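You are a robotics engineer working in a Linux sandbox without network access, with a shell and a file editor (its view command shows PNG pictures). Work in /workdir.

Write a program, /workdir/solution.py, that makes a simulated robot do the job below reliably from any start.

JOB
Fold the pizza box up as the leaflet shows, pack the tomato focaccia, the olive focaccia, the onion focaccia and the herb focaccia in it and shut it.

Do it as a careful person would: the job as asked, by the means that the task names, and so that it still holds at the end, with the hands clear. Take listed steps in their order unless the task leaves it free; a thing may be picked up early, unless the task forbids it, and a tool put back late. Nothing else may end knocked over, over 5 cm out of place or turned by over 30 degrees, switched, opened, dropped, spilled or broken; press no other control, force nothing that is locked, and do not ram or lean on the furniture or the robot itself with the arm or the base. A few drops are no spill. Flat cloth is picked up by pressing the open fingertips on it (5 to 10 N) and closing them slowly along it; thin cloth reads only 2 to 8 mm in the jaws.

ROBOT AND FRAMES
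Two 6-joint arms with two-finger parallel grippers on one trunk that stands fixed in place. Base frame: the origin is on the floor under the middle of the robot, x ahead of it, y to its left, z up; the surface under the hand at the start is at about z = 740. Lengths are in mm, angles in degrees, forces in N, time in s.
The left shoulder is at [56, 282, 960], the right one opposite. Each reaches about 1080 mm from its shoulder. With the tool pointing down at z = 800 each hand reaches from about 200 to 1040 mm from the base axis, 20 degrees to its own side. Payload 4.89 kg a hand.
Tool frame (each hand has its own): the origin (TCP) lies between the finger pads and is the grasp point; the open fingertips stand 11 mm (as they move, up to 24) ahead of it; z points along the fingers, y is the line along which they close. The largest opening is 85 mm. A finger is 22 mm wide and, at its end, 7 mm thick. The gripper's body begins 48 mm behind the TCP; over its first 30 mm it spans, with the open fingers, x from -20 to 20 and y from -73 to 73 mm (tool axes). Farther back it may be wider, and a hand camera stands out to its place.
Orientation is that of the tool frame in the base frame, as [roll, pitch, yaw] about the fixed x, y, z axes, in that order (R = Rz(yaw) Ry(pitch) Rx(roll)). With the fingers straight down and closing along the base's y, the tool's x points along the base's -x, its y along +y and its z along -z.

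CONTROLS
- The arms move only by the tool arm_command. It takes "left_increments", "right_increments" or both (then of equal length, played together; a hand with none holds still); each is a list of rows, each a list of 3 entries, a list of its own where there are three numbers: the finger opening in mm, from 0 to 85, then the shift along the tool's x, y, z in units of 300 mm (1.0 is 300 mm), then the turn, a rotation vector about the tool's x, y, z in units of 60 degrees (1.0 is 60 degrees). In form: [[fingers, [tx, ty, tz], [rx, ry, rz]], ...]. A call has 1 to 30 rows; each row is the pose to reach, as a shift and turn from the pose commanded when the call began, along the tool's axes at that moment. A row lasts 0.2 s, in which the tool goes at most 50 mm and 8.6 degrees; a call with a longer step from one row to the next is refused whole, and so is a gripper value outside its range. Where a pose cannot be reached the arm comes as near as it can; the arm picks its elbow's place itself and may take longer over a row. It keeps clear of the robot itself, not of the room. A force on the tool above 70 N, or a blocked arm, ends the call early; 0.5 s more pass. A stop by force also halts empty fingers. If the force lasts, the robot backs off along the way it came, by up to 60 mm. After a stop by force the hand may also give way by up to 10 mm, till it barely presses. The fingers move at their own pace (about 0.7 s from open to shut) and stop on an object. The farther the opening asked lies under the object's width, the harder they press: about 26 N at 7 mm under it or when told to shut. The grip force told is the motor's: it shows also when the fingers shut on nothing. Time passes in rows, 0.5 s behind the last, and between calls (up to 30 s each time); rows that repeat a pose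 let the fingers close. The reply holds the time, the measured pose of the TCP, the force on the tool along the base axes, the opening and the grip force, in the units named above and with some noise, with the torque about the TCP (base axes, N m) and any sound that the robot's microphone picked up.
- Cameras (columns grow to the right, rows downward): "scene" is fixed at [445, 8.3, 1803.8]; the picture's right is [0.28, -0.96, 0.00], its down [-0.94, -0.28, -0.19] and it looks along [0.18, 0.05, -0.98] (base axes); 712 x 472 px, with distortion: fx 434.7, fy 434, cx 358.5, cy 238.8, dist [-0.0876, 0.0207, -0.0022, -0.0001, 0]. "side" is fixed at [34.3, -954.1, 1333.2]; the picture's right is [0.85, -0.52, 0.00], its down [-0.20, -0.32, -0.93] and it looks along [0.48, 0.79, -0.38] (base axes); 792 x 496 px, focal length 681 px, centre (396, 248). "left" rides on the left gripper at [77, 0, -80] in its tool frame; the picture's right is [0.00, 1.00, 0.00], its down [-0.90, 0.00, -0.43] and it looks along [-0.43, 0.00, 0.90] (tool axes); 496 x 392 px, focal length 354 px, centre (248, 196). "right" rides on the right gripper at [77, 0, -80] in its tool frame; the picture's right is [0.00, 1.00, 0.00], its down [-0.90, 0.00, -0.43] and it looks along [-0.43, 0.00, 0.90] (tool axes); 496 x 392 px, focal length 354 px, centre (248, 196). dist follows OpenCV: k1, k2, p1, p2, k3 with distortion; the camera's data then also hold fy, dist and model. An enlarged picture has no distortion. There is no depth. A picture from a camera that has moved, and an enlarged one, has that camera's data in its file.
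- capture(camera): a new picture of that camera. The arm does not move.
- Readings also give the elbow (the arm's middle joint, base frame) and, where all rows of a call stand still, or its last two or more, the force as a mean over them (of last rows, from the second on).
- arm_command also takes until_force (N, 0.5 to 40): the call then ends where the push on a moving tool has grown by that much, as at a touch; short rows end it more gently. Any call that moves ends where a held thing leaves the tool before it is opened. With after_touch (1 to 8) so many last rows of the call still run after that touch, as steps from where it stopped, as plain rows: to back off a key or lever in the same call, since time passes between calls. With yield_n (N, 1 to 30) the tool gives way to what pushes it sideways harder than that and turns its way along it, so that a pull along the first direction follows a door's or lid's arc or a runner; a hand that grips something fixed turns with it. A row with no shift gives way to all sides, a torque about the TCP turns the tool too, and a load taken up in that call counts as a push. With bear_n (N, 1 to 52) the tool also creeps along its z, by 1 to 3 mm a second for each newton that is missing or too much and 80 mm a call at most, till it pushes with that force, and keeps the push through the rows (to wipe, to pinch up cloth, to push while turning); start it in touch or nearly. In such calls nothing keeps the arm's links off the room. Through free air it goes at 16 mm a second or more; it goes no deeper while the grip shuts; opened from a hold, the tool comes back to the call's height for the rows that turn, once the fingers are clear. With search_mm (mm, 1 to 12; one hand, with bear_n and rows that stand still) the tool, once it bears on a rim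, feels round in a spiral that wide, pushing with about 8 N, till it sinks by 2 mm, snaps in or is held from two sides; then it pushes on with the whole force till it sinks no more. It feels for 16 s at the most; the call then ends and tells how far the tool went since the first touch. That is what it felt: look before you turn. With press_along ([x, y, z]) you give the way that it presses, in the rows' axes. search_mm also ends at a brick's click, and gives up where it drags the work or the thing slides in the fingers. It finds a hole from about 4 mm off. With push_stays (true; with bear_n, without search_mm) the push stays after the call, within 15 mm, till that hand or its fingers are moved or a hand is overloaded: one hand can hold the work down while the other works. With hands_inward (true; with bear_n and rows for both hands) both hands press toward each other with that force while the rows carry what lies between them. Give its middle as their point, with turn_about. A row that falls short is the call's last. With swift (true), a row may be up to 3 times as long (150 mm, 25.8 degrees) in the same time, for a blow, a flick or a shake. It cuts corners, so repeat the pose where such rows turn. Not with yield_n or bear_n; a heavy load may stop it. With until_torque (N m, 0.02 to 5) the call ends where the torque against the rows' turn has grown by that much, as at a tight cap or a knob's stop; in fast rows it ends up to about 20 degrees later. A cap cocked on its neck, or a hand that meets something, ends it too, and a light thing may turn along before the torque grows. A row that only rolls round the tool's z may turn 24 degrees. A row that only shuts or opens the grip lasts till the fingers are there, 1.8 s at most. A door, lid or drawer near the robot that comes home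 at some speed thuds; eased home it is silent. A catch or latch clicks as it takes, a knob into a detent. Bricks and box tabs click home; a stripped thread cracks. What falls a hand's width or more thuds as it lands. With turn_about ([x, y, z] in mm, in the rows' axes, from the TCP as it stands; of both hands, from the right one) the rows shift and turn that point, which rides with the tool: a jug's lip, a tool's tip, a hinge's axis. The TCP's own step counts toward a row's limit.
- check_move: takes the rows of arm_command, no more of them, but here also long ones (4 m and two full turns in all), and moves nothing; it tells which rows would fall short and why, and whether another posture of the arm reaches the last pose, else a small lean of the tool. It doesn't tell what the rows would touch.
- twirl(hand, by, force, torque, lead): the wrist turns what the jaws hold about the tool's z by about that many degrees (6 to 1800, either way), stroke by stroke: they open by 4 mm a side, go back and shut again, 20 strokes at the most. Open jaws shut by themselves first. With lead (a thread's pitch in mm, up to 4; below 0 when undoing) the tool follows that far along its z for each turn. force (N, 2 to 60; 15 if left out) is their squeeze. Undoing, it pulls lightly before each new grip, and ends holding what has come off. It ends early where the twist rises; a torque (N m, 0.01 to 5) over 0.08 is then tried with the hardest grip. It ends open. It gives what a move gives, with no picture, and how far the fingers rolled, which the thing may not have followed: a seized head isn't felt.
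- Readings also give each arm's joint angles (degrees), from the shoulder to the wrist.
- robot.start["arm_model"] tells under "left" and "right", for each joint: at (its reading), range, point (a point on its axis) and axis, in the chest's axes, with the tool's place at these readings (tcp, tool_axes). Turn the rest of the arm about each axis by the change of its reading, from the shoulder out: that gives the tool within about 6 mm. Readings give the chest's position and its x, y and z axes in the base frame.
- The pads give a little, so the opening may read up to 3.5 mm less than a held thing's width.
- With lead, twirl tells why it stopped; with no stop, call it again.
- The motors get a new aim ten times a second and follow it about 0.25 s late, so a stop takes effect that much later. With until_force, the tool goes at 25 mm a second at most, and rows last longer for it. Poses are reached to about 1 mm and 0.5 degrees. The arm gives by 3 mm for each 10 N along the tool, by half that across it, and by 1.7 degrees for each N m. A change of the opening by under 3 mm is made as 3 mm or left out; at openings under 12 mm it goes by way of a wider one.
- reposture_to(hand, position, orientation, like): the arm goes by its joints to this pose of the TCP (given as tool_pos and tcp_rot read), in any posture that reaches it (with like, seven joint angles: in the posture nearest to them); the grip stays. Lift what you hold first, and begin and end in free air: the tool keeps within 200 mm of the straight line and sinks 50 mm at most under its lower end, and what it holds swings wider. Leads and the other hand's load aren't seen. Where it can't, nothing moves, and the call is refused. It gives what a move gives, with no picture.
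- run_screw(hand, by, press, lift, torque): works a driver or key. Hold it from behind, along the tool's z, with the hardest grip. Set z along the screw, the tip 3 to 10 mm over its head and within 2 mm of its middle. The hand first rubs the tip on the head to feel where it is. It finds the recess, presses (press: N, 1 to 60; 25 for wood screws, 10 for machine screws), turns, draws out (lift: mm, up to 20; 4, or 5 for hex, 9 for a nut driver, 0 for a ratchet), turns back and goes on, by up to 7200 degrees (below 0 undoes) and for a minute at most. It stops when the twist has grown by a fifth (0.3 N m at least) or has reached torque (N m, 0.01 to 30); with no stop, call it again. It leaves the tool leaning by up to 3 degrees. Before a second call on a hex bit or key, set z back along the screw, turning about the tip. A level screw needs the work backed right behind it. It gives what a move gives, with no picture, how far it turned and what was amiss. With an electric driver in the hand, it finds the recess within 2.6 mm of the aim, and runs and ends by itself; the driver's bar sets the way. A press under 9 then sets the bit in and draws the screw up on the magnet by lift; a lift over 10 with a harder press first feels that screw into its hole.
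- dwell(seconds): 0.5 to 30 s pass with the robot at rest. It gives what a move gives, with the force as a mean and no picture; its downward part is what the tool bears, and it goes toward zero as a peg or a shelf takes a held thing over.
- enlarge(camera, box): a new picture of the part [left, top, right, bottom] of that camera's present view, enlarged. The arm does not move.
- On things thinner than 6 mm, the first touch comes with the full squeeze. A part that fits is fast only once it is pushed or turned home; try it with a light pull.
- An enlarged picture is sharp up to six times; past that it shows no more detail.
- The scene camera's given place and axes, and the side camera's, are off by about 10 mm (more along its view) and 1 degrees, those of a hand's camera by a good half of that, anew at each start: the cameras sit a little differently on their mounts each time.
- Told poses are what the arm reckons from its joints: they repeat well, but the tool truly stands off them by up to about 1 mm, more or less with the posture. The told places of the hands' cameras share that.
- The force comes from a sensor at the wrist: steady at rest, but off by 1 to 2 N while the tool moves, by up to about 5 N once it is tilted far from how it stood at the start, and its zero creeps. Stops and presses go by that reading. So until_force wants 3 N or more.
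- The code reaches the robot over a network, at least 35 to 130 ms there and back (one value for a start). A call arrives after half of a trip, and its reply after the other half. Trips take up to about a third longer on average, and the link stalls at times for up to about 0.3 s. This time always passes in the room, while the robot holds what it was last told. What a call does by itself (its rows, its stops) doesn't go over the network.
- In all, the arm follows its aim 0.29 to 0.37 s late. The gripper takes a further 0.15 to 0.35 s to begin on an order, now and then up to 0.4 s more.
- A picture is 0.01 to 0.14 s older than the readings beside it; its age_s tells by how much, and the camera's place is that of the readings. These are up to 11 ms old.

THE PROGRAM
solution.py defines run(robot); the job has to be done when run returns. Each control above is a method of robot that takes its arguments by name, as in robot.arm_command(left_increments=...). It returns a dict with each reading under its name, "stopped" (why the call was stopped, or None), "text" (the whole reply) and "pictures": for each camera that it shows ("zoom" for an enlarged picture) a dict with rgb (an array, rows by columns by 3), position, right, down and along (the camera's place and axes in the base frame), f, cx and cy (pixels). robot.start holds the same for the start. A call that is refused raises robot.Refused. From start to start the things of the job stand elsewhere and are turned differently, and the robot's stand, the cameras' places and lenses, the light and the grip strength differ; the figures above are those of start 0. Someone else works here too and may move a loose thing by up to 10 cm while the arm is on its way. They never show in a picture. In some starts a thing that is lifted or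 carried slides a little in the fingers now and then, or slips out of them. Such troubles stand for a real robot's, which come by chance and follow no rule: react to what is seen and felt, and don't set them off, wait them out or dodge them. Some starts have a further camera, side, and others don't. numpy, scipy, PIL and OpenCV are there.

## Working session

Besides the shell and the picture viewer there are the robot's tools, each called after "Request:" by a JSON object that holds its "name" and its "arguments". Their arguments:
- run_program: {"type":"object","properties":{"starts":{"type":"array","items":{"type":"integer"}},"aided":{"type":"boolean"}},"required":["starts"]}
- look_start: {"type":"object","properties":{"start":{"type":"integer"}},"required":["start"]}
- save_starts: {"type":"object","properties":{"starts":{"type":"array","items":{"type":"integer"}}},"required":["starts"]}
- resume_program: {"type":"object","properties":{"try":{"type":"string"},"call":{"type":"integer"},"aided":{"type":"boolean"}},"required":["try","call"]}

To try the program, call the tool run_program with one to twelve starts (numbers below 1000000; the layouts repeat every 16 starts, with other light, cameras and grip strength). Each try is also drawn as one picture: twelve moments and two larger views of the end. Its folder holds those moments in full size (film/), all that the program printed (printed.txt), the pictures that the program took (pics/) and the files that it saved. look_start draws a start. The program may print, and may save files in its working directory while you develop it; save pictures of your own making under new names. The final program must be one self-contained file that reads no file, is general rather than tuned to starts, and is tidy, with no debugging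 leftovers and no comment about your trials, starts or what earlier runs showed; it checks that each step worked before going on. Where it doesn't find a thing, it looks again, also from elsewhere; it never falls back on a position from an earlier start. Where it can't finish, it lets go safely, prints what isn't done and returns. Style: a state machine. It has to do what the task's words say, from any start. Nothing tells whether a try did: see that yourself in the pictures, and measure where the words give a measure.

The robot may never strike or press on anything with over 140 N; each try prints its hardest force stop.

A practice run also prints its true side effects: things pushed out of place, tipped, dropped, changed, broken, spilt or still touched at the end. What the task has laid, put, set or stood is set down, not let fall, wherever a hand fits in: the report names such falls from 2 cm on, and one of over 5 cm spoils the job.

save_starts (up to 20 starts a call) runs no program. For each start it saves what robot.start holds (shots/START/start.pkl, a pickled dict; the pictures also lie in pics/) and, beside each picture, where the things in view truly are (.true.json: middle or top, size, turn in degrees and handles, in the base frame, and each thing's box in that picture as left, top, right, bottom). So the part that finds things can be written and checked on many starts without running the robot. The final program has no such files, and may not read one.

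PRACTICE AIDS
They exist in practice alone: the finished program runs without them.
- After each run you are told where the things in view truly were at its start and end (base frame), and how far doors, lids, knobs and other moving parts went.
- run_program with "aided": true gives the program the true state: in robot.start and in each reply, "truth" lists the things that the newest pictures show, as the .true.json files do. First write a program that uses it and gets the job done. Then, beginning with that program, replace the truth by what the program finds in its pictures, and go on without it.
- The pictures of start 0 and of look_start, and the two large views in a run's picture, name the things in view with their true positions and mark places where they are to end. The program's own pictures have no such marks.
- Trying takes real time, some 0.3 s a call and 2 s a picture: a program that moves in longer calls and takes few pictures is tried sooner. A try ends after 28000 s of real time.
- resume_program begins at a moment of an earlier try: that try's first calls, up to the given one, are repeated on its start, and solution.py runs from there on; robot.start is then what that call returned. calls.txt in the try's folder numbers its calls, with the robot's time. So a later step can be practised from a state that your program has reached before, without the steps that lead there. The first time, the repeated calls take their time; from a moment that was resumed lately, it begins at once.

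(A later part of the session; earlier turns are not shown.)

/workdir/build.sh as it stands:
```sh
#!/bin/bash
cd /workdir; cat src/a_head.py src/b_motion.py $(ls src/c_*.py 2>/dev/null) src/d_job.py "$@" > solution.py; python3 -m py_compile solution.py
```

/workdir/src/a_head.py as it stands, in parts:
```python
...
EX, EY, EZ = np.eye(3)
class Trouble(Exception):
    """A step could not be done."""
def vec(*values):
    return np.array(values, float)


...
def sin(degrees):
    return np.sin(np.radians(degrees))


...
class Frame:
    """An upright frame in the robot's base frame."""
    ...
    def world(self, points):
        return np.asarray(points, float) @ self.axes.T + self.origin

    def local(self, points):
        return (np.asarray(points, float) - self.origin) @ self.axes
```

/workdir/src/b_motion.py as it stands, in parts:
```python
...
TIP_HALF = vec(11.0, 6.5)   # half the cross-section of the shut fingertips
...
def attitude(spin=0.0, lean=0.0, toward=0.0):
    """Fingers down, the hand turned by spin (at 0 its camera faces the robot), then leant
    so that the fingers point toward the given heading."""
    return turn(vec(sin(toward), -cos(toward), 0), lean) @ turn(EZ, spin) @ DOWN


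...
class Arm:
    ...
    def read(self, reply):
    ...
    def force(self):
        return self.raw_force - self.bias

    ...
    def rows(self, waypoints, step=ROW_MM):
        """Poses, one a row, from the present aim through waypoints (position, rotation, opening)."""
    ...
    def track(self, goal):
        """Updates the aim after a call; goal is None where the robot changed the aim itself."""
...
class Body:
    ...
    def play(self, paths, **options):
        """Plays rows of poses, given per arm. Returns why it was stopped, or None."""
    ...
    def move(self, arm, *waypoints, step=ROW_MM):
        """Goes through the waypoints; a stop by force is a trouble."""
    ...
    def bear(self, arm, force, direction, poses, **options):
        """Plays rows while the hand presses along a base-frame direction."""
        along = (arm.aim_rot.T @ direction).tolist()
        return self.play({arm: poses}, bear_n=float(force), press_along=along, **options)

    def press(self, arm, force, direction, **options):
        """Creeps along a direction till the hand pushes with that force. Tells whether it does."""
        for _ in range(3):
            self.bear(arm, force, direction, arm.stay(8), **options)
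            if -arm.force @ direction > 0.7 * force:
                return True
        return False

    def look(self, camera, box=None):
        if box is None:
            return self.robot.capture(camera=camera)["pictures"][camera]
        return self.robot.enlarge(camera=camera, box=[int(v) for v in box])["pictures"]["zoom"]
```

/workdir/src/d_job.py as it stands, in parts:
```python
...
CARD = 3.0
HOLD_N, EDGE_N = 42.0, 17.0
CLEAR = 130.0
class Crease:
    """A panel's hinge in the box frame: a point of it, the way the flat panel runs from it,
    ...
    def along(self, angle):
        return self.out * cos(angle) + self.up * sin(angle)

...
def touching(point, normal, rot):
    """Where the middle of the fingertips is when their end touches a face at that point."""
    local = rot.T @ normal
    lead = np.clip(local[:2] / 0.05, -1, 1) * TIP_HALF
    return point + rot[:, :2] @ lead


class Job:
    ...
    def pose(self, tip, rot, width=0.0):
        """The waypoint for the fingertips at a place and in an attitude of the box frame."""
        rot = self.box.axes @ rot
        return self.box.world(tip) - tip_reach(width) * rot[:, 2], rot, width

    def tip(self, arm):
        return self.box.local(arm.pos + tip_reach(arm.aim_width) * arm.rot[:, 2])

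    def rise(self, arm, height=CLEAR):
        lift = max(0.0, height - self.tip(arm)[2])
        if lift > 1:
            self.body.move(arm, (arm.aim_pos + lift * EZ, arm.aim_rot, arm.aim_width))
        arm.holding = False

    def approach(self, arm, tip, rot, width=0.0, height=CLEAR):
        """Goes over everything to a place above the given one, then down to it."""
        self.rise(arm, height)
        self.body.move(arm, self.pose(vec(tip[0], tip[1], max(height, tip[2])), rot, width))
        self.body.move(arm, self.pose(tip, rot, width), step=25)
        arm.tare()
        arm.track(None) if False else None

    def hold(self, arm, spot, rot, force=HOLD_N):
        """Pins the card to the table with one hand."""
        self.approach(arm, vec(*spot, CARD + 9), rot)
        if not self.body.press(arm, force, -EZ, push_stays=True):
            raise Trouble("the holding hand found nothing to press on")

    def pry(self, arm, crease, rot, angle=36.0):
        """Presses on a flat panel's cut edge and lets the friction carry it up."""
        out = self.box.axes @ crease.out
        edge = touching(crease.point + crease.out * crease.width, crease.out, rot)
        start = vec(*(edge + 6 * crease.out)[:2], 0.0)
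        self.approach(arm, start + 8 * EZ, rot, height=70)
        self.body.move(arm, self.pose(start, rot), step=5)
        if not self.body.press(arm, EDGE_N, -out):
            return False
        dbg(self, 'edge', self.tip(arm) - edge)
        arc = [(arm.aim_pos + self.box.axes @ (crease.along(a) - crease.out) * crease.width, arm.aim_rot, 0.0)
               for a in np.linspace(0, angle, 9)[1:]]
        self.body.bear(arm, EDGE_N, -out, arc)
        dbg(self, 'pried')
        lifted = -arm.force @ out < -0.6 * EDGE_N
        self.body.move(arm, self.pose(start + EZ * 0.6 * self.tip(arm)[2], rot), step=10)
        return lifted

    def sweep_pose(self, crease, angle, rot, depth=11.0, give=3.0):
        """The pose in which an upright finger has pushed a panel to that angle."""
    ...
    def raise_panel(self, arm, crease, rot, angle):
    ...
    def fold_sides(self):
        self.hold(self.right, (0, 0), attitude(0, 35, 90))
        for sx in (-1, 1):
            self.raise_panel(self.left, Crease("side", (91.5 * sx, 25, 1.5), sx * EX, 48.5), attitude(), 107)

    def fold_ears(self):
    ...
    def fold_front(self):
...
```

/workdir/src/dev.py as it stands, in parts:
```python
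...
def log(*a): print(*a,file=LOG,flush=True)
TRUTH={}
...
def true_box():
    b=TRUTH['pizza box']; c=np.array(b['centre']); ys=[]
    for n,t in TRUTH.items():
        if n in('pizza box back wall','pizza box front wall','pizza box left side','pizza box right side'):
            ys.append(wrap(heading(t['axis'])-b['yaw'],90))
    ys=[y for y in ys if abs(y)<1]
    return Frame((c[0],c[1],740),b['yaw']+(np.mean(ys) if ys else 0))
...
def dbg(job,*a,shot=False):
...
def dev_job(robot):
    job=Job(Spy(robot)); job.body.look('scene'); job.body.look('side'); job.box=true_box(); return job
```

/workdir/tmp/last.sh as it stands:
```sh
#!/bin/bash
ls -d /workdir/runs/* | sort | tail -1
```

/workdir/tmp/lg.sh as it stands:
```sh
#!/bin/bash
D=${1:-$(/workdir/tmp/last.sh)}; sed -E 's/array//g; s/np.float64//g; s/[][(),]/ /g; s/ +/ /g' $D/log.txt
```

```bash
cd /workdir; cat > src/x.py <<'EOF'
def run(robot):
    job=dev_job(robot); b=job.body; arm=job.left
    job.hold(job.right,(0,0),attitude(0,35,90))
    cr=Crease("side",(91.5,15,1.5),EX,48.5)
    def trial(name,rot,N,rows,mode,ang=15,z=0.0):
        job.box=true_box()
        out=job.box.axes@cr.out
        edge=touching(cr.point+cr.out*cr.width,cr.out,rot)
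        low=(np.abs(rot[2,:2])*TIP_HALF).sum()
        start=vec(*(edge+5*cr.out)[:2],z+low)
        job.approach(arm,start+8*EZ,rot,height=20)
        b.move(arm,job.pose(start,rot),step=5)
        b.press(arm,N,-out)
        t0=job.tip(arm)-edge+vec(0,0,1.5-low); f0=arm.force@job.box.axes
        arc=[(arm.aim_pos+job.box.axes@(cr.along(a)-cr.out)*cr.width,arm.aim_rot,0.) for a in np.linspace(0,ang,rows+1)[1:]]
        if mode=='bear': b.bear(arm,N,-out,arc)
        else: b.play({arm:arc})
        t1=job.tip(arm)-edge+vec(0,0,1.5-low); f1=arm.force@job.box.axes
        b.look('scene'); b.look('side'); a1=TRUTH['pizza box right side']['now']
        b.move(arm,job.pose(start+5*EX+EZ*12,rot),step=10)
        b.look('scene'); b.look('side'); a2=TRUTH['pizza box right side']['now']
        log(name,N,rows,mode,'| t0',t0[::2],'f0',f0[::2],'| t1',t1[::2],'f1',f1[::2],'| ang',a1,a2)
        if a2>1.5:
            b.move(arm,job.pose(vec(128,15,25),rot)); b.move(arm,job.pose(vec(128,15,2+low),rot),step=10); b.move(arm,job.pose(vec(128,15,25),rot))
            b.look('scene'); log('   reset',TRUTH['pizza box right side']['now'])
    for N in (8,12,17,24):
        for mode in('pos','bear'):
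            trial('x',attitude(),N,4,mode,13)
    trial('x',attitude(),14,1,'pos',13)
    trial('x',attitude(),14,10,'pos',13)
    for N in(10,17):
        trial('y',attitude(-90),N,4,'pos',13)
        trial('x over',attitude(0,10,0),N,4,'pos',13)
        trial('x away',attitude(0,4,180),N,4,'pos',13)
EOF
./build.sh src/dev.py src/x.py
```

```text
(no output)
```

Request:
{"name": "run_program", "arguments": {"starts": [0], "aided": true}}

```text
start 0: the program ran to its end; ended at 198 s after 208 calls; force stops 0; side effects: pizza carton is still touched; picture: runs/011_start0/film.png
truly, at the start (base frame, mm): pizza box middle [623.0, 130.0, 741.0], turned -4.0 degrees; tomato focaccia middle [816.0, -169.0, 760.0], turned 113.0 degrees; pizza box inside top [624.0, 132.0, 743.0], turned -4.0 degrees; olive focaccia middle [744.0, -205.0, 760.0], turned 107.0 degrees; onion focaccia middle [666.0, -225.0, 760.0], turned 113.0 degrees; herb focaccia middle [594.0, -261.0, 760.0], turned 107.0 degrees; pizza box right back ear middle [746.0, 243.0, 741.0], turned to 0.0 degrees (shut 90.0, open 0.0); pizza box back wall middle [631.0, 251.0, 741.0], turned to -0.0 degrees (shut 90.0, open 0.0); pizza box right lid wing middle [744.0, 362.0, 741.0], turned to 0.0 degrees (shut 90.0, open 0.0); pizza box lid middle [638.0, 366.0, 741.0], turned to 0.0 degrees (shut 90.0, open 0.0); pizza box right side middle [739.0, 123.0, 741.0], turned to 0.0 degrees (shut 90.0, open 0.0); pizza box left back ear middle [516.0, 257.0, 741.0], turned to 0.0 degrees (shut 90.0, open 0.0); pizza box left lid wing middle [533.0, 376.0, 741.0], turned to 0.0 degrees (shut 90.0, open 0.0); pizza box lid flap middle [645.0, 477.0, 741.0], turned to 0.0 degrees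 (shut 90.0, open 0.0); pizza box left side middle [508.0, 137.0, 741.0], turned to 0.0 degrees (shut 90.0, open 0.0); pizza box right front ear middle [731.0, 1.0, 741.0], turned to -0.0 degrees (shut 90.0, open 0.0)
truly, at the end (base frame, mm): pizza box middle [623.0, 132.0, 741.0], turned -3.0 degrees; tomato focaccia middle [816.0, -169.0, 760.0], turned 113.0 degrees; pizza box inside top [623.0, 133.0, 743.0], turned -3.0 degrees; olive focaccia middle [744.0, -205.0, 760.0], turned 107.0 degrees; onion focaccia middle [666.0, -225.0, 760.0], turned 113.0 degrees; herb focaccia middle [594.0, -261.0, 760.0], turned 107.0 degrees; pizza box right side middle [739.0, 125.0, 743.0], turned to 2.8 degrees (shut 90.0, open 0.0); pizza box front wall middle [617.0, 11.0, 742.0], turned to 0.1 degrees (shut 90.0, open 0.0); pizza box right back ear middle [745.0, 245.0, 743.0], turned to 0.1 degrees (shut 90.0, open 0.0); pizza box left side middle [508.0, 138.0, 742.0], turned to 0.0 degrees (shut 90.0, open 0.0); pizza box back wall middle [630.0, 252.0, 741.0], turned to 0.0 degrees (shut 90.0, open 0.0); pizza box wall top middle [615.0, -16.0, 742.0], turned to -0.0 degrees (shut 90.0, open 0.0); pizza box right front ear middle [732.0, 3.0, 743.0], turned to 0.0 degrees (shut 90.0, open 0.0); pizza box left front ear middle [501.0, 16.0, 742.0], turned to 0.0 degrees (shut 90.0, open 0.0); pizza box inner wall middle [614.0, -43.0, 742.0], turned to -0.0 degrees (shut 90.0, open 0.0); pizza box left back ear middle [514.0, 258.0, 742.0], turned to 0.0 degrees (shut 90.0, open 0.0)
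truly, parts that move: pizza box right back ear turns from 90 (shut) to 0 (open) degrees: 0 at the start, 0 to 0.1 on the way, 0.1 at the end; pizza box back wall turns from 90 (shut) to 0 (open) degrees: -0 at the start, -0 to -0 on the way, 0 at the end; pizza box right lid wing turns from 90 (shut) to 0 (open) degrees: 0 at the start, 0 to 0 on the way, 0 at the end; pizza box lid turns from 90 (shut) to 0 (open) degrees: 0 at the start, 0 to 0 on the way, 0 at the end; pizza box right side turns from 90 (shut) to 0 (open) degrees: 0 at the start, 0 to 17.4 on the way, 2.8 at the end; pizza box left back ear turns from 90 (shut) to 0 (open) degrees: 0 at the start, 0 to 0 on the way, 0 at the end; pizza box left lid wing turns from 90 (shut) to 0 (open) degrees: 0 at the start, 0 to 0 on the way, 0 at the end; pizza box lid flap turns from 90 (shut) to 0 (open) degrees: 0 at the start, 0 to 0 on the way, 0 at the end
```

```bash
cd /workdir; tmp/lg.sh
```

```text
x 8 4 pos | t0 -1. 0.8 f0 8.7 -0.8 | t1 -4.7 10.8 f1 0. -1. | ang 0.0 0.0
x 8 4 bear | t0 -0.8 0.9 f0 8.5 -0.5 | t1 -4.2 10. f1 -0.1 -0.8 | ang 0.0 0.0
x 12 4 pos | t0 -0.5 1.5 f0 10.7 -0.6 | t1 -1.9 11.5 f1 11.9 -2.2 | ang 0.0 0.0
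x 12 4 bear | t0 -0.4 1.1 f0 11.9 -0.7 | t1 -5.4 10.4 f1 0.5 -0.5 | ang 0.0 0.0
x 17 4 pos | t0 -0.3 2.3 f0 17.3 0. | t1 -2.3 11.8 f1 15.4 -2.9 | ang 14.7 0.0
x 17 4 bear | t0 -0.8 2.2 f0 17.5 -0.2 | t1 -2.5 12. f1 14.4 -3.1 | ang 14.1 0.0
x 24 4 pos | t0 -2. 2.9 f0 25.6 -0.7 | t1 -4. 13. f1 19.7 -2. | ang 15.6 1.4
x 24 4 bear | t0 -1.9 3.6 f0 25.7 -0.8 | t1 -3.7 13.2 f1 20.9 -0.9 | ang 17.4 2.9
 reset 1.7
x 14 1 pos | t0 -0.3 1.6 f0 13.2 0.6 | t1 -2. 12. f1 13. -2.1 | ang 16.2 3.3
 reset 2.0
x 14 10 pos | t0 -1.3 2.3 f0 13.7 0. | t1 -2.9 11.6 f1 13.2 -2.8 | ang 15.4 3.2
 reset 2.0
y 10 4 pos | t0 -2.1 1.1 f0 8.1 -0.3 | t1 -3.5 10.4 f1 7.8 -3.1 | ang 14.8 2.8
 reset 2.0
x over 10 4 pos | t0 -0.4 0. f0 10.1 1. | t1 -1.7 9.3 f1 9.4 -2.8 | ang 15.2 3.8
 reset 1.9
x away 10 4 pos | t0 -1. 1.6 f0 10.4 -0.2 | t1 -2.3 11.7 f1 10.7 -2.8 | ang 15.1 2.8
 reset 2.0
y 17 4 pos | t0 -1.8 2.5 f0 18.6 0.6 | t1 -4. 11.7 f1 13.6 -2.1 | ang 16.5 3.2
 reset 2.2
x over 17 4 pos | t0 -0.4 1.3 f0 16.9 1.1 | t1 -1.9 9.5 f1 15. -2.4 | ang 16.4 4.3
 reset 2.4
x away 17 4 pos | t0 -0.8 3.2 f0 16.4 0.7 | t1 -2.6 12.6 f1 15.4 -1.8 | ang 16.9 3.6
 reset 2.8
```

```bash
cd /workdir; cat > src/x.py <<'EOF'
def run(robot):
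    job=dev_job(robot); b=job.body; arm=job.left
    job.hold(job.right,(0,0),attitude(0,35,90))
    def trial(sx,name,rot,N,rows,mode,z,ang=11):
        cr=Crease("side",(91.5*sx,15,1.5),EX*sx,48.5)
        job.box=true_box()
        out=job.box.axes@cr.out
        edge=touching(cr.point+cr.out*cr.width,cr.out,rot)
        low=(np.abs(rot[2,:2])*TIP_HALF).sum()
        start=vec(*(edge+5*cr.out)[:2],z+low)
        job.approach(arm,start+8*EZ,rot,height=20)
        b.move(arm,job.pose(start,rot),step=5); fz=arm.force[2]; z0=job.tip(arm)[2]-low
        b.press(arm,N,-out)
        t0=job.tip(arm)-edge+vec(0,0,1.5-low); f0=arm.force@job.box.axes
        base=vec(*arm.aim_pos[:2],arm.pos[2]-max(0,t0[2]))
        arc=[(base+job.box.axes@(cr.along(a)-cr.out)*cr.width,arm.aim_rot,0.) for a in np.linspace(0,ang,rows+1)[1:]]
        if mode=='bear': b.bear(arm,N,-out,arc)
        else: b.play({arm:arc})
        t1=job.tip(arm)-edge+vec(0,0,1.5-low); f1=arm.force@job.box.axes
        b.look('side');b.look('left');  a1=TRUTH['pizza box %s side'%('left' if sx<0 else 'right')]['now']
        b.move(arm,job.pose(start+5*cr.out+EZ*12,rot),step=10)
        b.look('side'); a2=TRUTH['pizza box %s side'%('left' if sx<0 else 'right')]['now']
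        log(sx,name,N,rows,mode,z,'| z0',round(z0,1),round(fz,1),'t0',t0[::2],'f0',f0[::2],'| t1',t1[::2],'f1',f1[::2],'| ang',a1,a2,'gap',round(48.5*sin(a1)-t1[2],1))
    for sx in(-1,1):
        job.rise(arm,100); b.move(arm,job.pose(vec(sx*150,40,100),attitude()))
        for N in (13,17,22):
            for z in(0,-2):
                trial(sx,'x',attitude(),N,2,'pos',z)
        trial(sx,'x',attitude(),17,2,'bear',-2)
        trial(sx,'over',attitude(0,12,90-90*sx),17,2,'pos',-2)
        trial(sx,'over',attitude(0,12,90-90*sx),13,2,'pos',-2)
EOF
./build.sh src/dev.py src/x.py
```

```text
(no output)
```

Request:
{"name": "run_program", "arguments": {"starts": [6], "aided": true}}

```text
start 6: the program ran to its end; ended at 165 s after 186 calls; force stops 0; side effects: pizza carton is still touched; picture: runs/012_start6/film.png
truly, at the start (base frame, mm): pizza box middle [627.0, 121.0, 741.0], turned -3.0 degrees; tomato focaccia middle [767.0, -153.0, 760.0], turned -168.0 degrees; pizza box inside top [627.0, 123.0, 743.0], turned -3.0 degrees; olive focaccia middle [787.0, -231.0, 760.0], turned -174.0 degrees; onion focaccia middle [792.0, -311.0, 760.0], turned -168.0 degrees; herb focaccia middle [812.0, -389.0, 760.0], turned -174.0 degrees; pizza box left side middle [512.0, 126.0, 741.0], turned to 0.0 degrees (shut 90.0, open 0.0); pizza box left back ear middle [518.0, 247.0, 741.0], turned to 0.0 degrees (shut 90.0, open 0.0); pizza box back wall middle [633.0, 242.0, 741.0], turned to -0.0 degrees (shut 90.0, open 0.0); pizza box left front ear middle [506.0, 4.0, 741.0], turned to -0.0 degrees (shut 90.0, open 0.0); pizza box front wall middle [621.0, 0.0, 741.0], turned to -0.0 degrees (shut 90.0, open 0.0); pizza box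 left lid wing middle [533.0, 365.0, 741.0], turned to 0.0 degrees (shut 90.0, open 0.0); pizza box wall top middle [620.0, -27.0, 741.0], turned to -0.0 degrees (shut 90.0, open 0.0); pizza box right side middle [743.0, 115.0, 741.0], turned to 0.0 degrees (shut 90.0, open 0.0); pizza box lid middle [638.0, 357.0, 741.0], turned to 0.0 degrees (shut 90.0, open 0.0); pizza box right back ear middle [748.0, 236.0, 741.0], turned to 0.0 degrees (shut 90.0, open 0.0)
truly, at the end (base frame, mm): pizza box middle [629.0, 122.0, 741.0], turned -2.0 degrees; tomato focaccia middle [767.0, -153.0, 760.0], turned -168.0 degrees; pizza box inside top [629.0, 123.0, 743.0], turned -2.0 degrees; olive focaccia middle [787.0, -231.0, 760.0], turned -174.0 degrees; onion focaccia middle [792.0, -311.0, 760.0], turned -168.0 degrees; herb focaccia middle [812.0, -389.0, 760.0], turned -174.0 degrees; pizza box right side middle [745.0, 117.0, 742.0], turned to 0.1 degrees (shut 90.0, open 0.0); pizza box front wall middle [624.0, 1.0, 742.0], turned to 0.1 degrees (shut 90.0, open 0.0); pizza box right back ear middle [749.0, 237.0, 742.0], turned to 0.0 degrees (shut 90.0, open 0.0); pizza box left side middle [513.0, 127.0, 742.0], turned to 0.2 degrees (shut 90.0, open 0.0); pizza box back wall middle [634.0, 242.0, 741.0], turned to 0.0 degrees (shut 90.0, open 0.0); pizza box wall top middle [623.0, -26.0, 742.0], turned to -0.0 degrees (shut 90.0, open 0.0); pizza box right front ear middle [739.0, -5.0, 742.0], turned to 0.1 degrees (shut 90.0, open 0.0); pizza box left front ear middle [508.0, 4.0, 742.0], turned to 0.1 degrees (shut 90.0, open 0.0); pizza box inner wall middle [622.0, -53.0, 742.0], turned to -0.0 degrees (shut 90.0, open 0.0); pizza box left back ear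 middle [519.0, 247.0, 742.0], turned to 0.1 degrees (shut 90.0, open 0.0)
truly, parts that move: pizza box left side turns from 90 (shut) to 0 (open) degrees: 0 at the start, 0 to 9.7 on the way, 0.2 at the end; pizza box left back ear turns from 90 (shut) to 0 (open) degrees: 0 at the start, 0 to 0.1 on the way, 0.1 at the end; pizza box back wall turns from 90 (shut) to 0 (open) degrees: -0 at the start, -0 to -0 on the way, 0 at the end; pizza box left front ear turns from 90 (shut) to 0 (open) degrees: -0 at the start, -0 to 0.1 on the way, 0.1 at the end; pizza box front wall turns from 90 (shut) to 0 (open) degrees: -0 at the start, -0 to 0.1 on the way, 0.1 at the end; pizza box left lid wing turns from 90 (shut) to 0 (open) degrees: 0 at the start, 0 to 0 on the way, 0 at the end; pizza box wall top turns from 90 (shut) to 0 (open) degrees: -0 at the start, -0 to -0 on the way, -0 at the end; pizza box right side turns from 90 (shut) to 0 (open) degrees: 0 at the start, 0 to 10 on the way, 0.1 at the end
```

```bash
cd /workdir; tmp/lg.sh
```

```text
-1 x 13 2 pos 0 | z0 0.2 0.0 t0 2.1 0.2 f0 -11.2 4. | t1 7. 9.9 f1 0.4 -0.3 | ang 0.4 0.4 gap -9.6
-1 x 13 2 pos -2 | z0 -0.1 6.5 t0 0.9 0.2 f0 -12.6 9.5 | t1 1.8 7.7 f1 -8.7 -2.2 | ang 9.3 0.0 gap 0.1
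-1 x 17 2 pos 0 | z0 0.2 -0.2 t0 2.1 0.4 f0 -19. 5.2 | t1 3.2 8.1 f1 -14.7 -2.1 | ang 9.3 0.1 gap -0.3
-1 x 17 2 pos -2 | z0 0.2 6.3 t0 1.5 0.3 f0 -17.2 10.8 | t1 2.2 7.3 f1 -11.9 -2.7 | ang 8.5 -0.0 gap -0.2
-1 x 22 2 pos 0 | z0 0.0 0.6 t0 2.3 0.3 f0 -21.1 6.9 | t1 4.5 8.3 f1 -14.2 -2.1 | ang 9.7 0.1 gap -0.2
-1 x 22 2 pos -2 | z0 0.1 7.7 t0 1.6 0.4 f0 -22.4 13. | t1 2.4 7. f1 -18.6 -1.3 | ang 8.2 0.0 gap -0.1
-1 x 17 2 bear -2 | z0 0.2 5.7 t0 0.7 0.2 f0 -16.4 11. | t1 1.4 7.6 f1 -14.7 -2.3 | ang 8.6 0.2 gap -0.4
-1 over 17 2 pos -2 | z0 0.3 4.1 t0 0.3 -2. f0 -16.1 12.2 | t1 1. 5.8 f1 -13.8 -1.6 | ang 9.4 0.2 gap 2.2
-1 over 13 2 pos -2 | z0 0.2 4.7 t0 0.1 -2.1 f0 -11.6 10.7 | t1 4.5 8.3 f1 -0.2 -0.3 | ang 0.2 0.2 gap -8.1
1 x 13 2 pos 0 | z0 0.4 -0.1 t0 -0.8 1.6 f0 13.7 -0.4 | t1 -1.8 8.2 f1 12.2 -2.5 | ang 9.7 -0.0 gap -0.1
1 x 13 2 pos -2 | z0 0.2 3.9 t0 0. 0.4 f0 12.2 1.8 | t1 -0.9 8. f1 12.1 -2.5 | ang 9.2 0.1 gap -0.3
1 x 17 2 pos 0 | z0 0.3 0.0 t0 -1.2 2.2 f0 13.4 0. | t1 -2.1 8.3 f1 15.6 -1.8 | ang 9.7 0.0 gap -0.2
1 x 17 2 pos -2 | z0 0.3 4.7 t0 -0. 0.5 f0 18. 0.7 | t1 -0.9 7.5 f1 16.4 -1.9 | ang 8.5 0.4 gap -0.4
1 x 22 2 pos 0 | z0 0.4 0.2 t0 -2.6 2.4 f0 21.7 -0.5 | t1 -3.6 9.1 f1 21.8 -1. | ang 10.0 0.3 gap -0.7
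1 x 22 2 pos -2 | z0 0.2 5.1 t0 -1.4 0.8 f0 21.8 -0.1 | t1 -2.3 8.2 f1 20.8 -1.3 | ang 9.3 0.2 gap -0.4
1 x 17 2 bear -2 | z0 0.2 4.4 t0 -0.3 0.5 f0 17.9 0.6 | t1 -1.1 8.1 f1 17.1 -1.4 | ang 9.3 0.3 gap -0.3
1 over 17 2 pos -2 | z0 0.3 4.9 t0 0.2 -2.1 f0 14.4 1.6 | t1 -0.5 6.1 f1 16.7 -1.1 | ang 9.9 -0.0 gap 2.2
1 over 13 2 pos -2 | z0 0.4 3.5 t0 0.2 -1.7 f0 14. 1. | t1 -0.7 6.1 f1 13.7 -1.8 | ang 9.6 0.1 gap 2.0
```

```bash
cd /workdir
python3 - <<'EOF'
s=open('src/d_job.py').read()
s=s.replace("HOLD_N, EDGE_N = 42.0, 17.0","HOLD_N, EDGE_N = 45.0, 20.0")
s=s.replace("[:2], 0.0)\n        self.approach(arm, start + 8 * EZ","[:2], -1.5)\n        self.approach(arm, start + 9 * EZ")
s=s.replace("np.linspace(0, angle, 9)[1:]","np.linspace(0, angle, 7)[1:]")
s=s.replace("        arm.track(None) if False else None\n","")
open('src/d_job.py','w').write(s)
EOF
cat > src/x.py <<'EOF'
def run(robot):
    job=dev_job(robot)
    try:
        job.fold_sides(); job.box=true_box()
        job.fold_ears(); job.box=true_box()
        dbg(job,'ears done',shot=True)
        job.fold_front()
    except Trouble as e: log('TROUBLE',e)
EOF
./build.sh src/dev.py src/x.py
```

```text
(no output)
```

Request:
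{"name": "run_program", "arguments": {"starts": [0], "aided": true}}

```text
start 0: the program ran to its end; ended at 20 s after 17 calls; force stops 0; side effects: pizza carton is still touched; picture: runs/013_start0/film.png
truly, at the start (base frame, mm): pizza box middle [623.0, 130.0, 741.0], turned -4.0 degrees; tomato focaccia middle [816.0, -169.0, 760.0], turned 113.0 degrees; pizza box inside top [624.0, 132.0, 743.0], turned -4.0 degrees; olive focaccia middle [744.0, -205.0, 760.0], turned 107.0 degrees; onion focaccia middle [666.0, -225.0, 760.0], turned 113.0 degrees; herb focaccia middle [594.0, -261.0, 760.0], turned 107.0 degrees; pizza box right back ear middle [746.0, 243.0, 741.0], turned to 0.0 degrees (shut 90.0, open 0.0); pizza box back wall middle [631.0, 251.0, 741.0], turned to -0.0 degrees (shut 90.0, open 0.0); pizza box right lid wing middle [744.0, 362.0, 741.0], turned to 0.0 degrees (shut 90.0, open 0.0); pizza box lid middle [638.0, 366.0, 741.0], turned to 0.0 degrees (shut 90.0, open 0.0); pizza box right side middle [739.0, 123.0, 741.0], turned to 0.0 degrees (shut 90.0, open 0.0); pizza box left back ear middle [516.0, 257.0, 741.0], turned to 0.0 degrees (shut 90.0, open 0.0); pizza box left lid wing middle [533.0, 376.0, 741.0], turned to 0.0 degrees (shut 90.0, open 0.0); pizza box lid flap middle [645.0, 477.0, 741.0], turned to 0.0 degrees (shut 90.0, open 0.0); pizza box left side middle [508.0, 137.0, 741.0], turned to 0.0 degrees (shut 90.0, open 0.0); pizza box right front ear middle [731.0, 1.0, 741.0], turned to -0.0 degrees (shut 90.0, open 0.0)
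truly, at the end (base frame, mm): pizza box middle [624.0, 130.0, 741.0], turned -4.0 degrees; tomato focaccia middle [816.0, -169.0, 760.0], turned 113.0 degrees; pizza box inside top [624.0, 132.0, 743.0], turned -4.0 degrees; olive focaccia middle [744.0, -205.0, 760.0], turned 107.0 degrees; onion focaccia middle [666.0, -225.0, 760.0], turned 113.0 degrees; herb focaccia middle [594.0, -261.0, 760.0], turned 107.0 degrees; pizza box left side middle [509.0, 138.0, 741.0], turned to 0.0 degrees (shut 90.0, open 0.0); pizza box front wall middle [616.0, 10.0, 741.0], turned to 0.0 degrees (shut 90.0, open 0.0); pizza box left back ear middle [516.0, 258.0, 741.0], turned to 0.0 degrees (shut 90.0, open 0.0); pizza box right side middle [739.0, 123.0, 741.0], turned to 0.0 degrees (shut 90.0, open 0.0); pizza box back wall middle [632.0, 251.0, 741.0], turned to 0.0 degrees (shut 90.0, open 0.0); pizza box wall top middle [615.0, -18.0, 742.0], turned to -0.0 degrees (shut 90.0, open 0.0); pizza box left front ear middle [501.0, 16.0, 742.0], turned to 0.0 degrees (shut 90.0, open 0.0); pizza box right front ear middle [732.0, 1.0, 742.0], turned to 0.0 degrees (shut 90.0, open 0.0); pizza box inner wall middle [613.0, -44.0, 742.0], turned to -0.0 degrees (shut 90.0, open 0.0); pizza box right back ear middle [747.0, 243.0, 742.0], turned to 0.0 degrees (shut 90.0, open 0.0)
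truly, parts that move: pizza box right back ear turns from 90 (shut) to 0 (open) degrees: 0 at the start, 0 to 0 on the way, 0 at the end; pizza box back wall turns from 90 (shut) to 0 (open) degrees: -0 at the start, -0 to -0 on the way, 0 at the end; pizza box right lid wing turns from 90 (shut) to 0 (open) degrees: 0 at the start, 0 to 0 on the way, 0 at the end; pizza box lid turns from 90 (shut) to 0 (open) degrees: 0 at the start, 0 to 0 on the way, 0 at the end; pizza box right side turns from 90 (shut) to 0 (open) degrees: 0 at the start, 0 to 0 on the way, 0 at the end; pizza box left back ear turns from 90 (shut) to 0 (open) degrees: 0 at the start, 0 to 0 on the way, 0 at the end; pizza box left lid wing turns from 90 (shut) to 0 (open) degrees: 0 at the start, 0 to 0 on the way, 0 at the end; pizza box lid flap turns from 90 (shut) to 0 (open) degrees: 0 at the start, 0 to 0 on the way, 0 at the end
```

```bash
cd /workdir; tmp/lg.sh
```

```text
#11 edge -5. -0.2 -2.9 | | L -156. 24.8 -1.4 F -19.2 -0.2 5.7 | box 1. 0.1 0.0
#14 pried | | L -127.9 25.4 26.8 F -0.1 -0.2 -0.4 | box 1. 0.1 0.0
TROUBLE no lift
```

```bash
cd /workdir; python3 - <<'EOF'
s=open('src/d_job.py').read()
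s=s.replace('''    def pry(self, arm, crease, rot, angle=36.0):''','''    def slide(self, arm, goal, spot):
        """Drags the card by two fingertips pressed on it till the box frame lies at goal."""
        rot = attitude(0, 15, 0)
        self.approach(arm, vec(*spot, CARD + 9), rot, 85.0)
        if not self.body.press(arm, 12, -EZ):
            raise Trouble("the dragging hand found nothing to press on")
        spun = goal.axes @ self.box.axes.T
        end = goal.world(self.box.local(arm.aim_pos)), spun @ arm.aim_rot, 85.0
        self.body.bear(arm, 12, -EZ, arm.rows([end], 10))
        self.box = goal
        self.rise(arm, 60)

    def pry(self, arm, crease, rot, angle=36.0):''')
s=s.replace("[:2], -1.5)\n        self.approach(arm, start + 9 * EZ","[:2], -8.0 if crease.out[0] < 0 else -1.5)\n        self.approach(arm, vec(*start[:2], 8)")
open('src/d_job.py','w').write(s)
EOF
cat > src/x.py <<'EOF'
def run(robot):
    job=dev_job(robot)
    try:
        job.slide(job.left,Frame((478+105,130,740),0),(0,60)); dbg(job,'slid'); job.box=true_box()
        job.rise(job.left); job.body.move(job.left,job.pose(vec(-100,100,130),attitude()))
        job.fold_sides(); job.box=true_box()
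        job.fold_ears(); job.box=true_box()
        dbg(job,'ears done',shot=True)
        job.fold_front()
    except Trouble as e: log('TROUBLE',e)
EOF
./build.sh src/dev.py src/x.py
```

```text
(no output)
```

Request:
{"name": "run_program", "arguments": {"starts": [0], "aided": true}}

```text
start 0: the program ran to its end; ended at 49 s after 45 calls; force stops 0; side effects: pizza carton is still touched; picture: runs/014_start0/film.png
truly, at the start (base frame, mm): pizza box middle [623.0, 130.0, 741.0], turned -4.0 degrees; tomato focaccia middle [816.0, -169.0, 760.0], turned 113.0 degrees; pizza box inside top [624.0, 132.0, 743.0], turned -4.0 degrees; olive focaccia middle [744.0, -205.0, 760.0], turned 107.0 degrees; onion focaccia middle [666.0, -225.0, 760.0], turned 113.0 degrees; herb focaccia middle [594.0, -261.0, 760.0], turned 107.0 degrees; pizza box right back ear middle [746.0, 243.0, 741.0], turned to 0.0 degrees (shut 90.0, open 0.0); pizza box back wall middle [631.0, 251.0, 741.0], turned to -0.0 degrees (shut 90.0, open 0.0); pizza box right lid wing middle [744.0, 362.0, 741.0], turned to 0.0 degrees (shut 90.0, open 0.0); pizza box lid middle [638.0, 366.0, 741.0], turned to 0.0 degrees (shut 90.0, open 0.0); pizza box right side middle [739.0, 123.0, 741.0], turned to 0.0 degrees (shut 90.0, open 0.0); pizza box left back ear middle [516.0, 257.0, 741.0], turned to 0.0 degrees (shut 90.0, open 0.0); pizza box left lid wing middle [533.0, 376.0, 741.0], turned to 0.0 degrees (shut 90.0, open 0.0); pizza box lid flap middle [645.0, 477.0, 741.0], turned to 0.0 degrees (shut 90.0, open 0.0); pizza box left side middle [508.0, 137.0, 741.0], turned to 0.0 degrees (shut 90.0, open 0.0); pizza box right front ear middle [731.0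, 1.0, 741.0], turned to -0.0 degrees (shut 90.0, open 0.0)
truly, at the end (base frame, mm): pizza box middle [590.0, 130.0, 741.0], turned -1.0 degrees; tomato focaccia middle [816.0, -169.0, 760.0], turned 113.0 degrees; pizza box inside top [590.0, 131.0, 743.0], turned -1.0 degrees; olive focaccia middle [744.0, -205.0, 760.0], turned 107.0 degrees; onion focaccia middle [666.0, -225.0, 760.0], turned 113.0 degrees; herb focaccia middle [594.0, -261.0, 760.0], turned 107.0 degrees; pizza box right side middle [706.0, 127.0, 744.0], turned to 5.5 degrees (shut 90.0, open 0.0); pizza box right back ear middle [708.0, 247.0, 744.0], turned to 0.1 degrees (shut 90.0, open 0.0); pizza box left side middle [483.0, 132.0, 760.0], turned to 49.9 degrees (shut 90.0, open 0.0); pizza box front wall middle [588.0, 9.0, 742.0], turned to 0.1 degrees (shut 90.0, open 0.0); pizza box back wall middle [593.0, 250.0, 742.0], turned to 0.0 degrees (shut 90.0, open 0.0); pizza box wall top middle [587.0, -19.0, 742.0], turned to -0.0 degrees (shut 90.0, open 0.0); pizza box left front ear middle [481.0, 9.0, 760.0], turned to 0.1 degrees (shut 90.0, open 0.0); pizza box right front ear middle [703.0, 5.0, 744.0], turned to 0.1 degrees (shut 90.0, open 0.0); pizza box inner wall middle [586.0, -45.0, 742.0], turned to -0.0 degrees (shut 90.0, open 0.0); pizza box left back ear middle [486.0, 252.0, 760.0], turned to 0.1 degrees (shut 90.0, open 0.0)
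truly, parts that move: pizza box right back ear turns from 90 (shut) to 0 (open) degrees: 0 at the start, 0 to 0.1 on the way, 0.1 at the end; pizza box back wall turns from 90 (shut) to 0 (open) degrees: -0 at the start, -0 to -0 on the way, 0 at the end; pizza box right lid wing turns from 90 (shut) to 0 (open) degrees: 0 at the start, 0 to 0 on the way, 0 at the end; pizza box lid turns from 90 (shut) to 0 (open) degrees: 0 at the start, 0 to 0 on the way, -0 at the end; pizza box right side turns from 90 (shut) to 0 (open) degrees: 0 at the start, 0 to 5.5 on the way, 5.5 at the end; pizza box left back ear turns from 90 (shut) to 0 (open) degrees: 0 at the start, 0 to 0.1 on the way, 0.1 at the end; pizza box left lid wing turns from 90 (shut) to 0 (open) degrees: 0 at the start, 0 to 0 on the way, 0 at the end; pizza box lid flap turns from 90 (shut) to 0 (open) degrees: 0 at the start, 0 to 0 on the way, 0 at the end
```

```bash
cd /workdir; tmp/lg.sh
```

```text
#9 slid | | L -0.4 60. 54.9 F -0.6 0.1 -0.8 | box 4. 0. -1.1
#20 edge 5.1 1.1 -10.1 | | L -145.9 26.1 -8.6 F -19. 2.7 4. | box 4. 0.1 -0.6
#23 pried | nS=36 | L -136.1 26.3 20.2 F -12.4 2.8 0.9 | box 5. 0.1 -0.6
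#26 released | nS=15 | L -154.7 24.4 4.8 F 0.6 0.7 -0.2 | box 5. 0.1 -0.6
#29 over 107 | nS=101 | L -91.2 24.8 38.1 F -4.7 0.2 3.1 | box 5. 0.1 -0.6
#32 free | nS=65 | L -118.6 24.6 35.2 F -0.4 0.4 -0.4 | box 5. 0.1 -0.6
#39 edge 2.4 1.8 -0.9 | nS=50 | L 153.4 26.8 0.6 F 18.7 0.8 0.2 | box 3. 0.1 0.0
#42 pried | fS=6 | L 140.1 25.5 27.3 F 0.2 0.2 -0.2 | box 3. 0.1 0.0
TROUBLE no lift
```

```bash
cd /workdir; python3 - <<'EOF'
s=open('src/d_job.py').read()
s=s.replace('''        arc = [(arm.aim_pos + self.box.axes @ (crease.along(a) - crease.out) * crease.width, arm.aim_rot, 0.0)
               for a in np.linspace(0, angle, 7)[1:]]
        self.body.bear(arm, EDGE_N, -out, arc)''','''        arc = [(arm.aim_pos + self.box.axes @ (crease.along(a) - crease.out) * crease.width - 1.5 * out, arm.aim_rot, 0.0)
               for a in np.linspace(0, angle, 7)[1:]]
        self.body.play({arm: arc})''')
s=s.replace("< -0.6 * EDGE_N","< -4").replace("-arm.force @ out < -4","arm.force @ out > 4").replace("-arm.force @ out < -4","arm.force @ out > 4")
open('src/d_job.py','w').write(s)
EOF
grep -n "lifted =" src/d_job.py
cat > src/x.py <<'EOF'
def run(robot):
    job=dev_job(robot); b=job.body; arm=job.left
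    try:
        job.slide(job.left,Frame((478+105,130,740),0),(0,60)); dbg(job,'slid'); job.box=true_box()
        job.rise(job.left); job.body.move(job.left,job.pose(vec(-100,100,130),attitude()))
        job.hold(job.right,(-20,-20),attitude(0,35,90))
        cr=Crease("side",(91.5,25,1.5),EX,48.5); rot=attitude()
        job.raise_panel(arm,cr,rot,100)
        def free():
            b.move(arm,job.pose(vec(145,25,45),rot),step=15); dbg(job,'  free')
        def to(a):
            b.move(arm,job.pose(vec(145,25,25),rot),*[job.sweep_pose(cr,x,rot) for x in np.r_[60:a:10,a]],step=12); dbg(job,'at',a)
        def back(a):
            b.move(arm,*[job.sweep_pose(cr,x,rot) for x in np.r_[a:50:-15]],step=12); free()
        free(); robot.dwell(seconds=20); dbg(job,'  later')
        to(100); robot.dwell(seconds=20); dbg(job,'held'); back(100)
        for a in(100,125,150,170,180,180):
            to(a); back(a)
        robot.dwell(seconds=30); dbg(job,'  later')
    except Trouble as e: log('TROUBLE',e)
EOF
./build.sh src/dev.py src/x.py
```

```text
89:        lifted = arm.force @ out > 4
```

Request:
{"name": "run_program", "arguments": {"starts": [0], "aided": true}}

```text
start 0: the program ran to its end; ended at 163 s after 95 calls; force stops 0; side effects: pizza carton is still touched; picture: runs/015_start0/film.png
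truly, at the start (base frame, mm): pizza box middle [623.0, 130.0, 741.0], turned -4.0 degrees; tomato focaccia middle [816.0, -169.0, 760.0], turned 113.0 degrees; pizza box inside top [624.0, 132.0, 743.0], turned -4.0 degrees; olive focaccia middle [744.0, -205.0, 760.0], turned 107.0 degrees; onion focaccia middle [666.0, -225.0, 760.0], turned 113.0 degrees; herb focaccia middle [594.0, -261.0, 760.0], turned 107.0 degrees; pizza box right back ear middle [746.0, 243.0, 741.0], turned to 0.0 degrees (shut 90.0, open 0.0); pizza box back wall middle [631.0, 251.0, 741.0], turned to -0.0 degrees (shut 90.0, open 0.0); pizza box right lid wing middle [744.0, 362.0, 741.0], turned to 0.0 degrees (shut 90.0, open 0.0); pizza box lid middle [638.0, 366.0, 741.0], turned to 0.0 degrees (shut 90.0, open 0.0); pizza box right side middle [739.0, 123.0, 741.0], turned to 0.0 degrees (shut 90.0, open 0.0); pizza box left back ear middle [516.0, 257.0, 741.0], turned to 0.0 degrees (shut 90.0, open 0.0); pizza box left lid wing middle [533.0, 376.0, 741.0], turned to 0.0 degrees (shut 90.0, open 0.0); pizza box lid flap middle [645.0, 477.0, 741.0], turned to 0.0 degrees (shut 90.0, open 0.0); pizza box left side middle [508.0, 137.0, 741.0], turned to 0.0 degrees (shut 90.0, open 0.0); pizza box right front ear middle [731.0, 1.0, 741.0], turned to -0.0 degrees (shut 90.0, open 0.0)
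truly, at the end (base frame, mm): pizza box middle [587.0, 131.0, 741.0], turned -1.0 degrees; tomato focaccia middle [816.0, -169.0, 760.0], turned 113.0 degrees; pizza box inside top [587.0, 133.0, 743.0], turned -1.0 degrees; olive focaccia middle [744.0, -205.0, 760.0], turned 107.0 degrees; onion focaccia middle [666.0, -225.0, 760.0], turned 113.0 degrees; herb focaccia middle [594.0, -261.0, 760.0], turned 107.0 degrees; pizza box right side middle [677.0, 129.0, 766.0], turned to 93.6 degrees (shut 90.0, open 0.0); pizza box front wall middle [585.0, 10.0, 741.0], turned to 0.0 degrees (shut 90.0, open 0.0); pizza box right back ear middle [697.0, 242.0, 767.0], turned to -42.4 degrees (shut 90.0, open 0.0); pizza box left side middle [471.0, 133.0, 742.0], turned to 0.0 degrees (shut 90.0, open 0.0); pizza box wall top middle [584.0, -17.0, 742.0], turned to -0.0 degrees (shut 90.0, open 0.0); pizza box left front ear middle [469.0, 11.0, 742.0], turned to -0.0 degrees (shut 90.0, open 0.0); pizza box inner wall middle [584.0, -44.0, 742.0], turned to -0.0 degrees (shut 90.0, open 0.0); pizza box right front ear middle [694.0, 14.0, 767.0], turned to -42.3 degrees (shut 90.0, open 0.0); pizza box back wall middle [589.0, 252.0, 741.0], turned to 0.0 degrees (shut 90.0, open 0.0); pizza box left back ear middle [474.0, 253.0, 742.0], turned to 0.0 degrees (shut 90.0, open 0.0)
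truly, parts that move: pizza box right back ear turns from 90 (shut) to 0 (open) degrees: 0 at the start, -78.9 to 0 on the way, -42.4 at the end; pizza box back wall turns from 90 (shut) to 0 (open) degrees: -0 at the start, -0 to -0 on the way, 0 at the end; pizza box right lid wing turns from 90 (shut) to 0 (open) degrees: 0 at the start, 0 to 0 on the way, 0 at the end; pizza box lid turns from 90 (shut) to 0 (open) degrees: 0 at the start, 0 to 0 on the way, -0 at the end; pizza box right side turns from 90 (shut) to 0 (open) degrees: 0 at the start, 0 to 161.8 on the way, 93.6 at the end; pizza box left back ear turns from 90 (shut) to 0 (open) degrees: 0 at the start, 0 to 0 on the way, 0 at the end; pizza box left lid wing turns from 90 (shut) to 0 (open) degrees: 0 at the start, 0 to 0 on the way, 0 at the end; pizza box lid flap turns from 90 (shut) to 0 (open) degrees: 0 at the start, 0 to 0 on the way, 0 at the end
```

```bash
cd /workdir; tmp/lg.sh
```

```text
#9 slid | | L -0.3 60. 54.6 F -0.4 0.4 -1.1 | box 3. 0. -1.1
#20 edge -0.8 0.9 -0.5 | fS=1 | L 150.2 25.9 1. F 19. -0.5 -0.6 | box 0. 0. 0.0
#23 pried | fS=41 | L 138.8 26.5 31.7 F 15. 2.1 4.9 | box -0. 1. 0.0
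#26 released | fS=17 | L 152.8 24.5 14.6 F -0. 0.1 -0.4 | box -0. 1. 0.0
#29 over 100 | fS=102 | L 95.8 24.7 39. F 5.1 -2.3 -0.4 | box -0. 1. 0.0
#32 free | fS=65 | L 123.6 25.2 32.5 F 0.3 0.5 -0.1 | box -0. 1. 0.0
#35 free | fS=51 | L 144.2 25. 45.2 F 0.1 -0.4 -0.5 | box -0. 1. 0.0
#37 later | | L 144.2 25. 45.2 F 0.1 -0.4 -0.5 | box -0. 1. 0.0
#40 at 100 | fS=103 | L 96.4 24.8 37.6 F 5.6 -0.3 -1.3 | box -0. 1. 0.0
#42 held | | L 96.4 24.8 37.6 F 5.6 -0.3 -1.3 | box 1. 1. 0.0
#46 free | fS=60 | L 145.1 24.8 44.9 F 0.3 0.4 -0.6 | box 1. 1. 0.0
#49 at 100 | fS=103 | L 95.8 25.1 38. F 4.6 -0. 0.1 | box 1. 1. 0.0
#53 free | fS=60 | L 145. 25. 44.6 F 0.3 0.1 -0.5 | box 1. 1. 0.0
#56 at 125 | fS=127 | L 81.5 24.9 32. F 5.4 -0.3 0.4 | box 1. 1. 0.0
#60 free | fS=67 | L 144.8 24.8 44.6 F -0.3 0.3 -0.6 | box 1. 1. 0.0
#63 at 150 | fB=-16 fS=143 fF=-16 | L 74.4 25.1 25.4 F 11.4 -0.4 9.9 | box 1. 1. 0.0
#67 free | fB=-5 fS=76 fF=-5 | L 144.9 24.9 45.1 F -0.4 -0.3 -0.6 | box 1. 1. 0.0
#70 at 170 | fB=-43 fS=152 fF=-43 | L 71.2 25.1 21.2 F 7.2 1.3 27.7 | box 1. 1. 0.0
#74 free | fB=-34 fS=84 fF=-34 | L 145.1 25. 45. F -0.5 0.3 -0.5 | box 1. 1. 0.0
#77 at 180 | fB=-79 fS=162 fF=-79 | L 66. 25.1 14.8 F 24.9 1.9 25.6 | box 1. 1. 0.0
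#81 free | fB=-40 fS=90 fF=-40 | L 145.3 24.8 45.1 F -0.1 -0. 0.3 | box 1. 1. 0.0
#84 at 180 | fB=-79 fS=162 fF=-79 | L 66.2 25. 14.7 F 24. 2.3 25.6 | box 1. 1. 0.0
#88 free | fB=-42 fS=94 fF=-42 | L 145.3 25.2 45.2 F -0.5 0.2 -1. | box 1. 1. 0.0
#90 later | | L 145.3 25.2 45.2 F -0.5 0.2 -1. | box 1. 1. 0.0
```

```bash
cd /workdir
cat > src/x.py <<'EOF'
def run(robot):
    job=dev_job(robot); b=job.body; arm=job.left
    try:
        job.slide(job.left,Frame((478+105,130,740),0),(0,60)); job.box=true_box()
        job.rise(job.left); job.body.move(job.left,job.pose(vec(-100,100,130),attitude()))
        job.hold(job.right,(-20,-20),attitude(0,35,90))
        cr=Crease("side",(91.5,25,1.5),EX,48.5); rot=attitude()
        job.raise_panel(arm,cr,rot,100)
        def free():
            b.move(arm,job.pose(vec(145,25,45),rot),step=15); dbg(job,'  free')
        def to(a):
            b.move(arm,job.pose(vec(145,25,25),rot),*[job.sweep_pose(cr,x,rot) for x in np.r_[60:a:10,a]],step=12); dbg(job,'at',a)
        def back(a):
            b.move(arm,*[job.sweep_pose(cr,x,rot) for x in np.r_[a:50:-15]],step=12); free()
        free()
        for T in(0,10,30,60,120,240):
            to(133)
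            for i in range(0,T,30): robot.dwell(seconds=min(T,30))
            dbg(job,'held',T); back(133)
        for i in range(4): robot.dwell(seconds=30); dbg(job,'  later')
    except Trouble as e: log('TROUBLE',e)
EOF
./build.sh src/dev.py src/x.py
```

```text
(no output)
```

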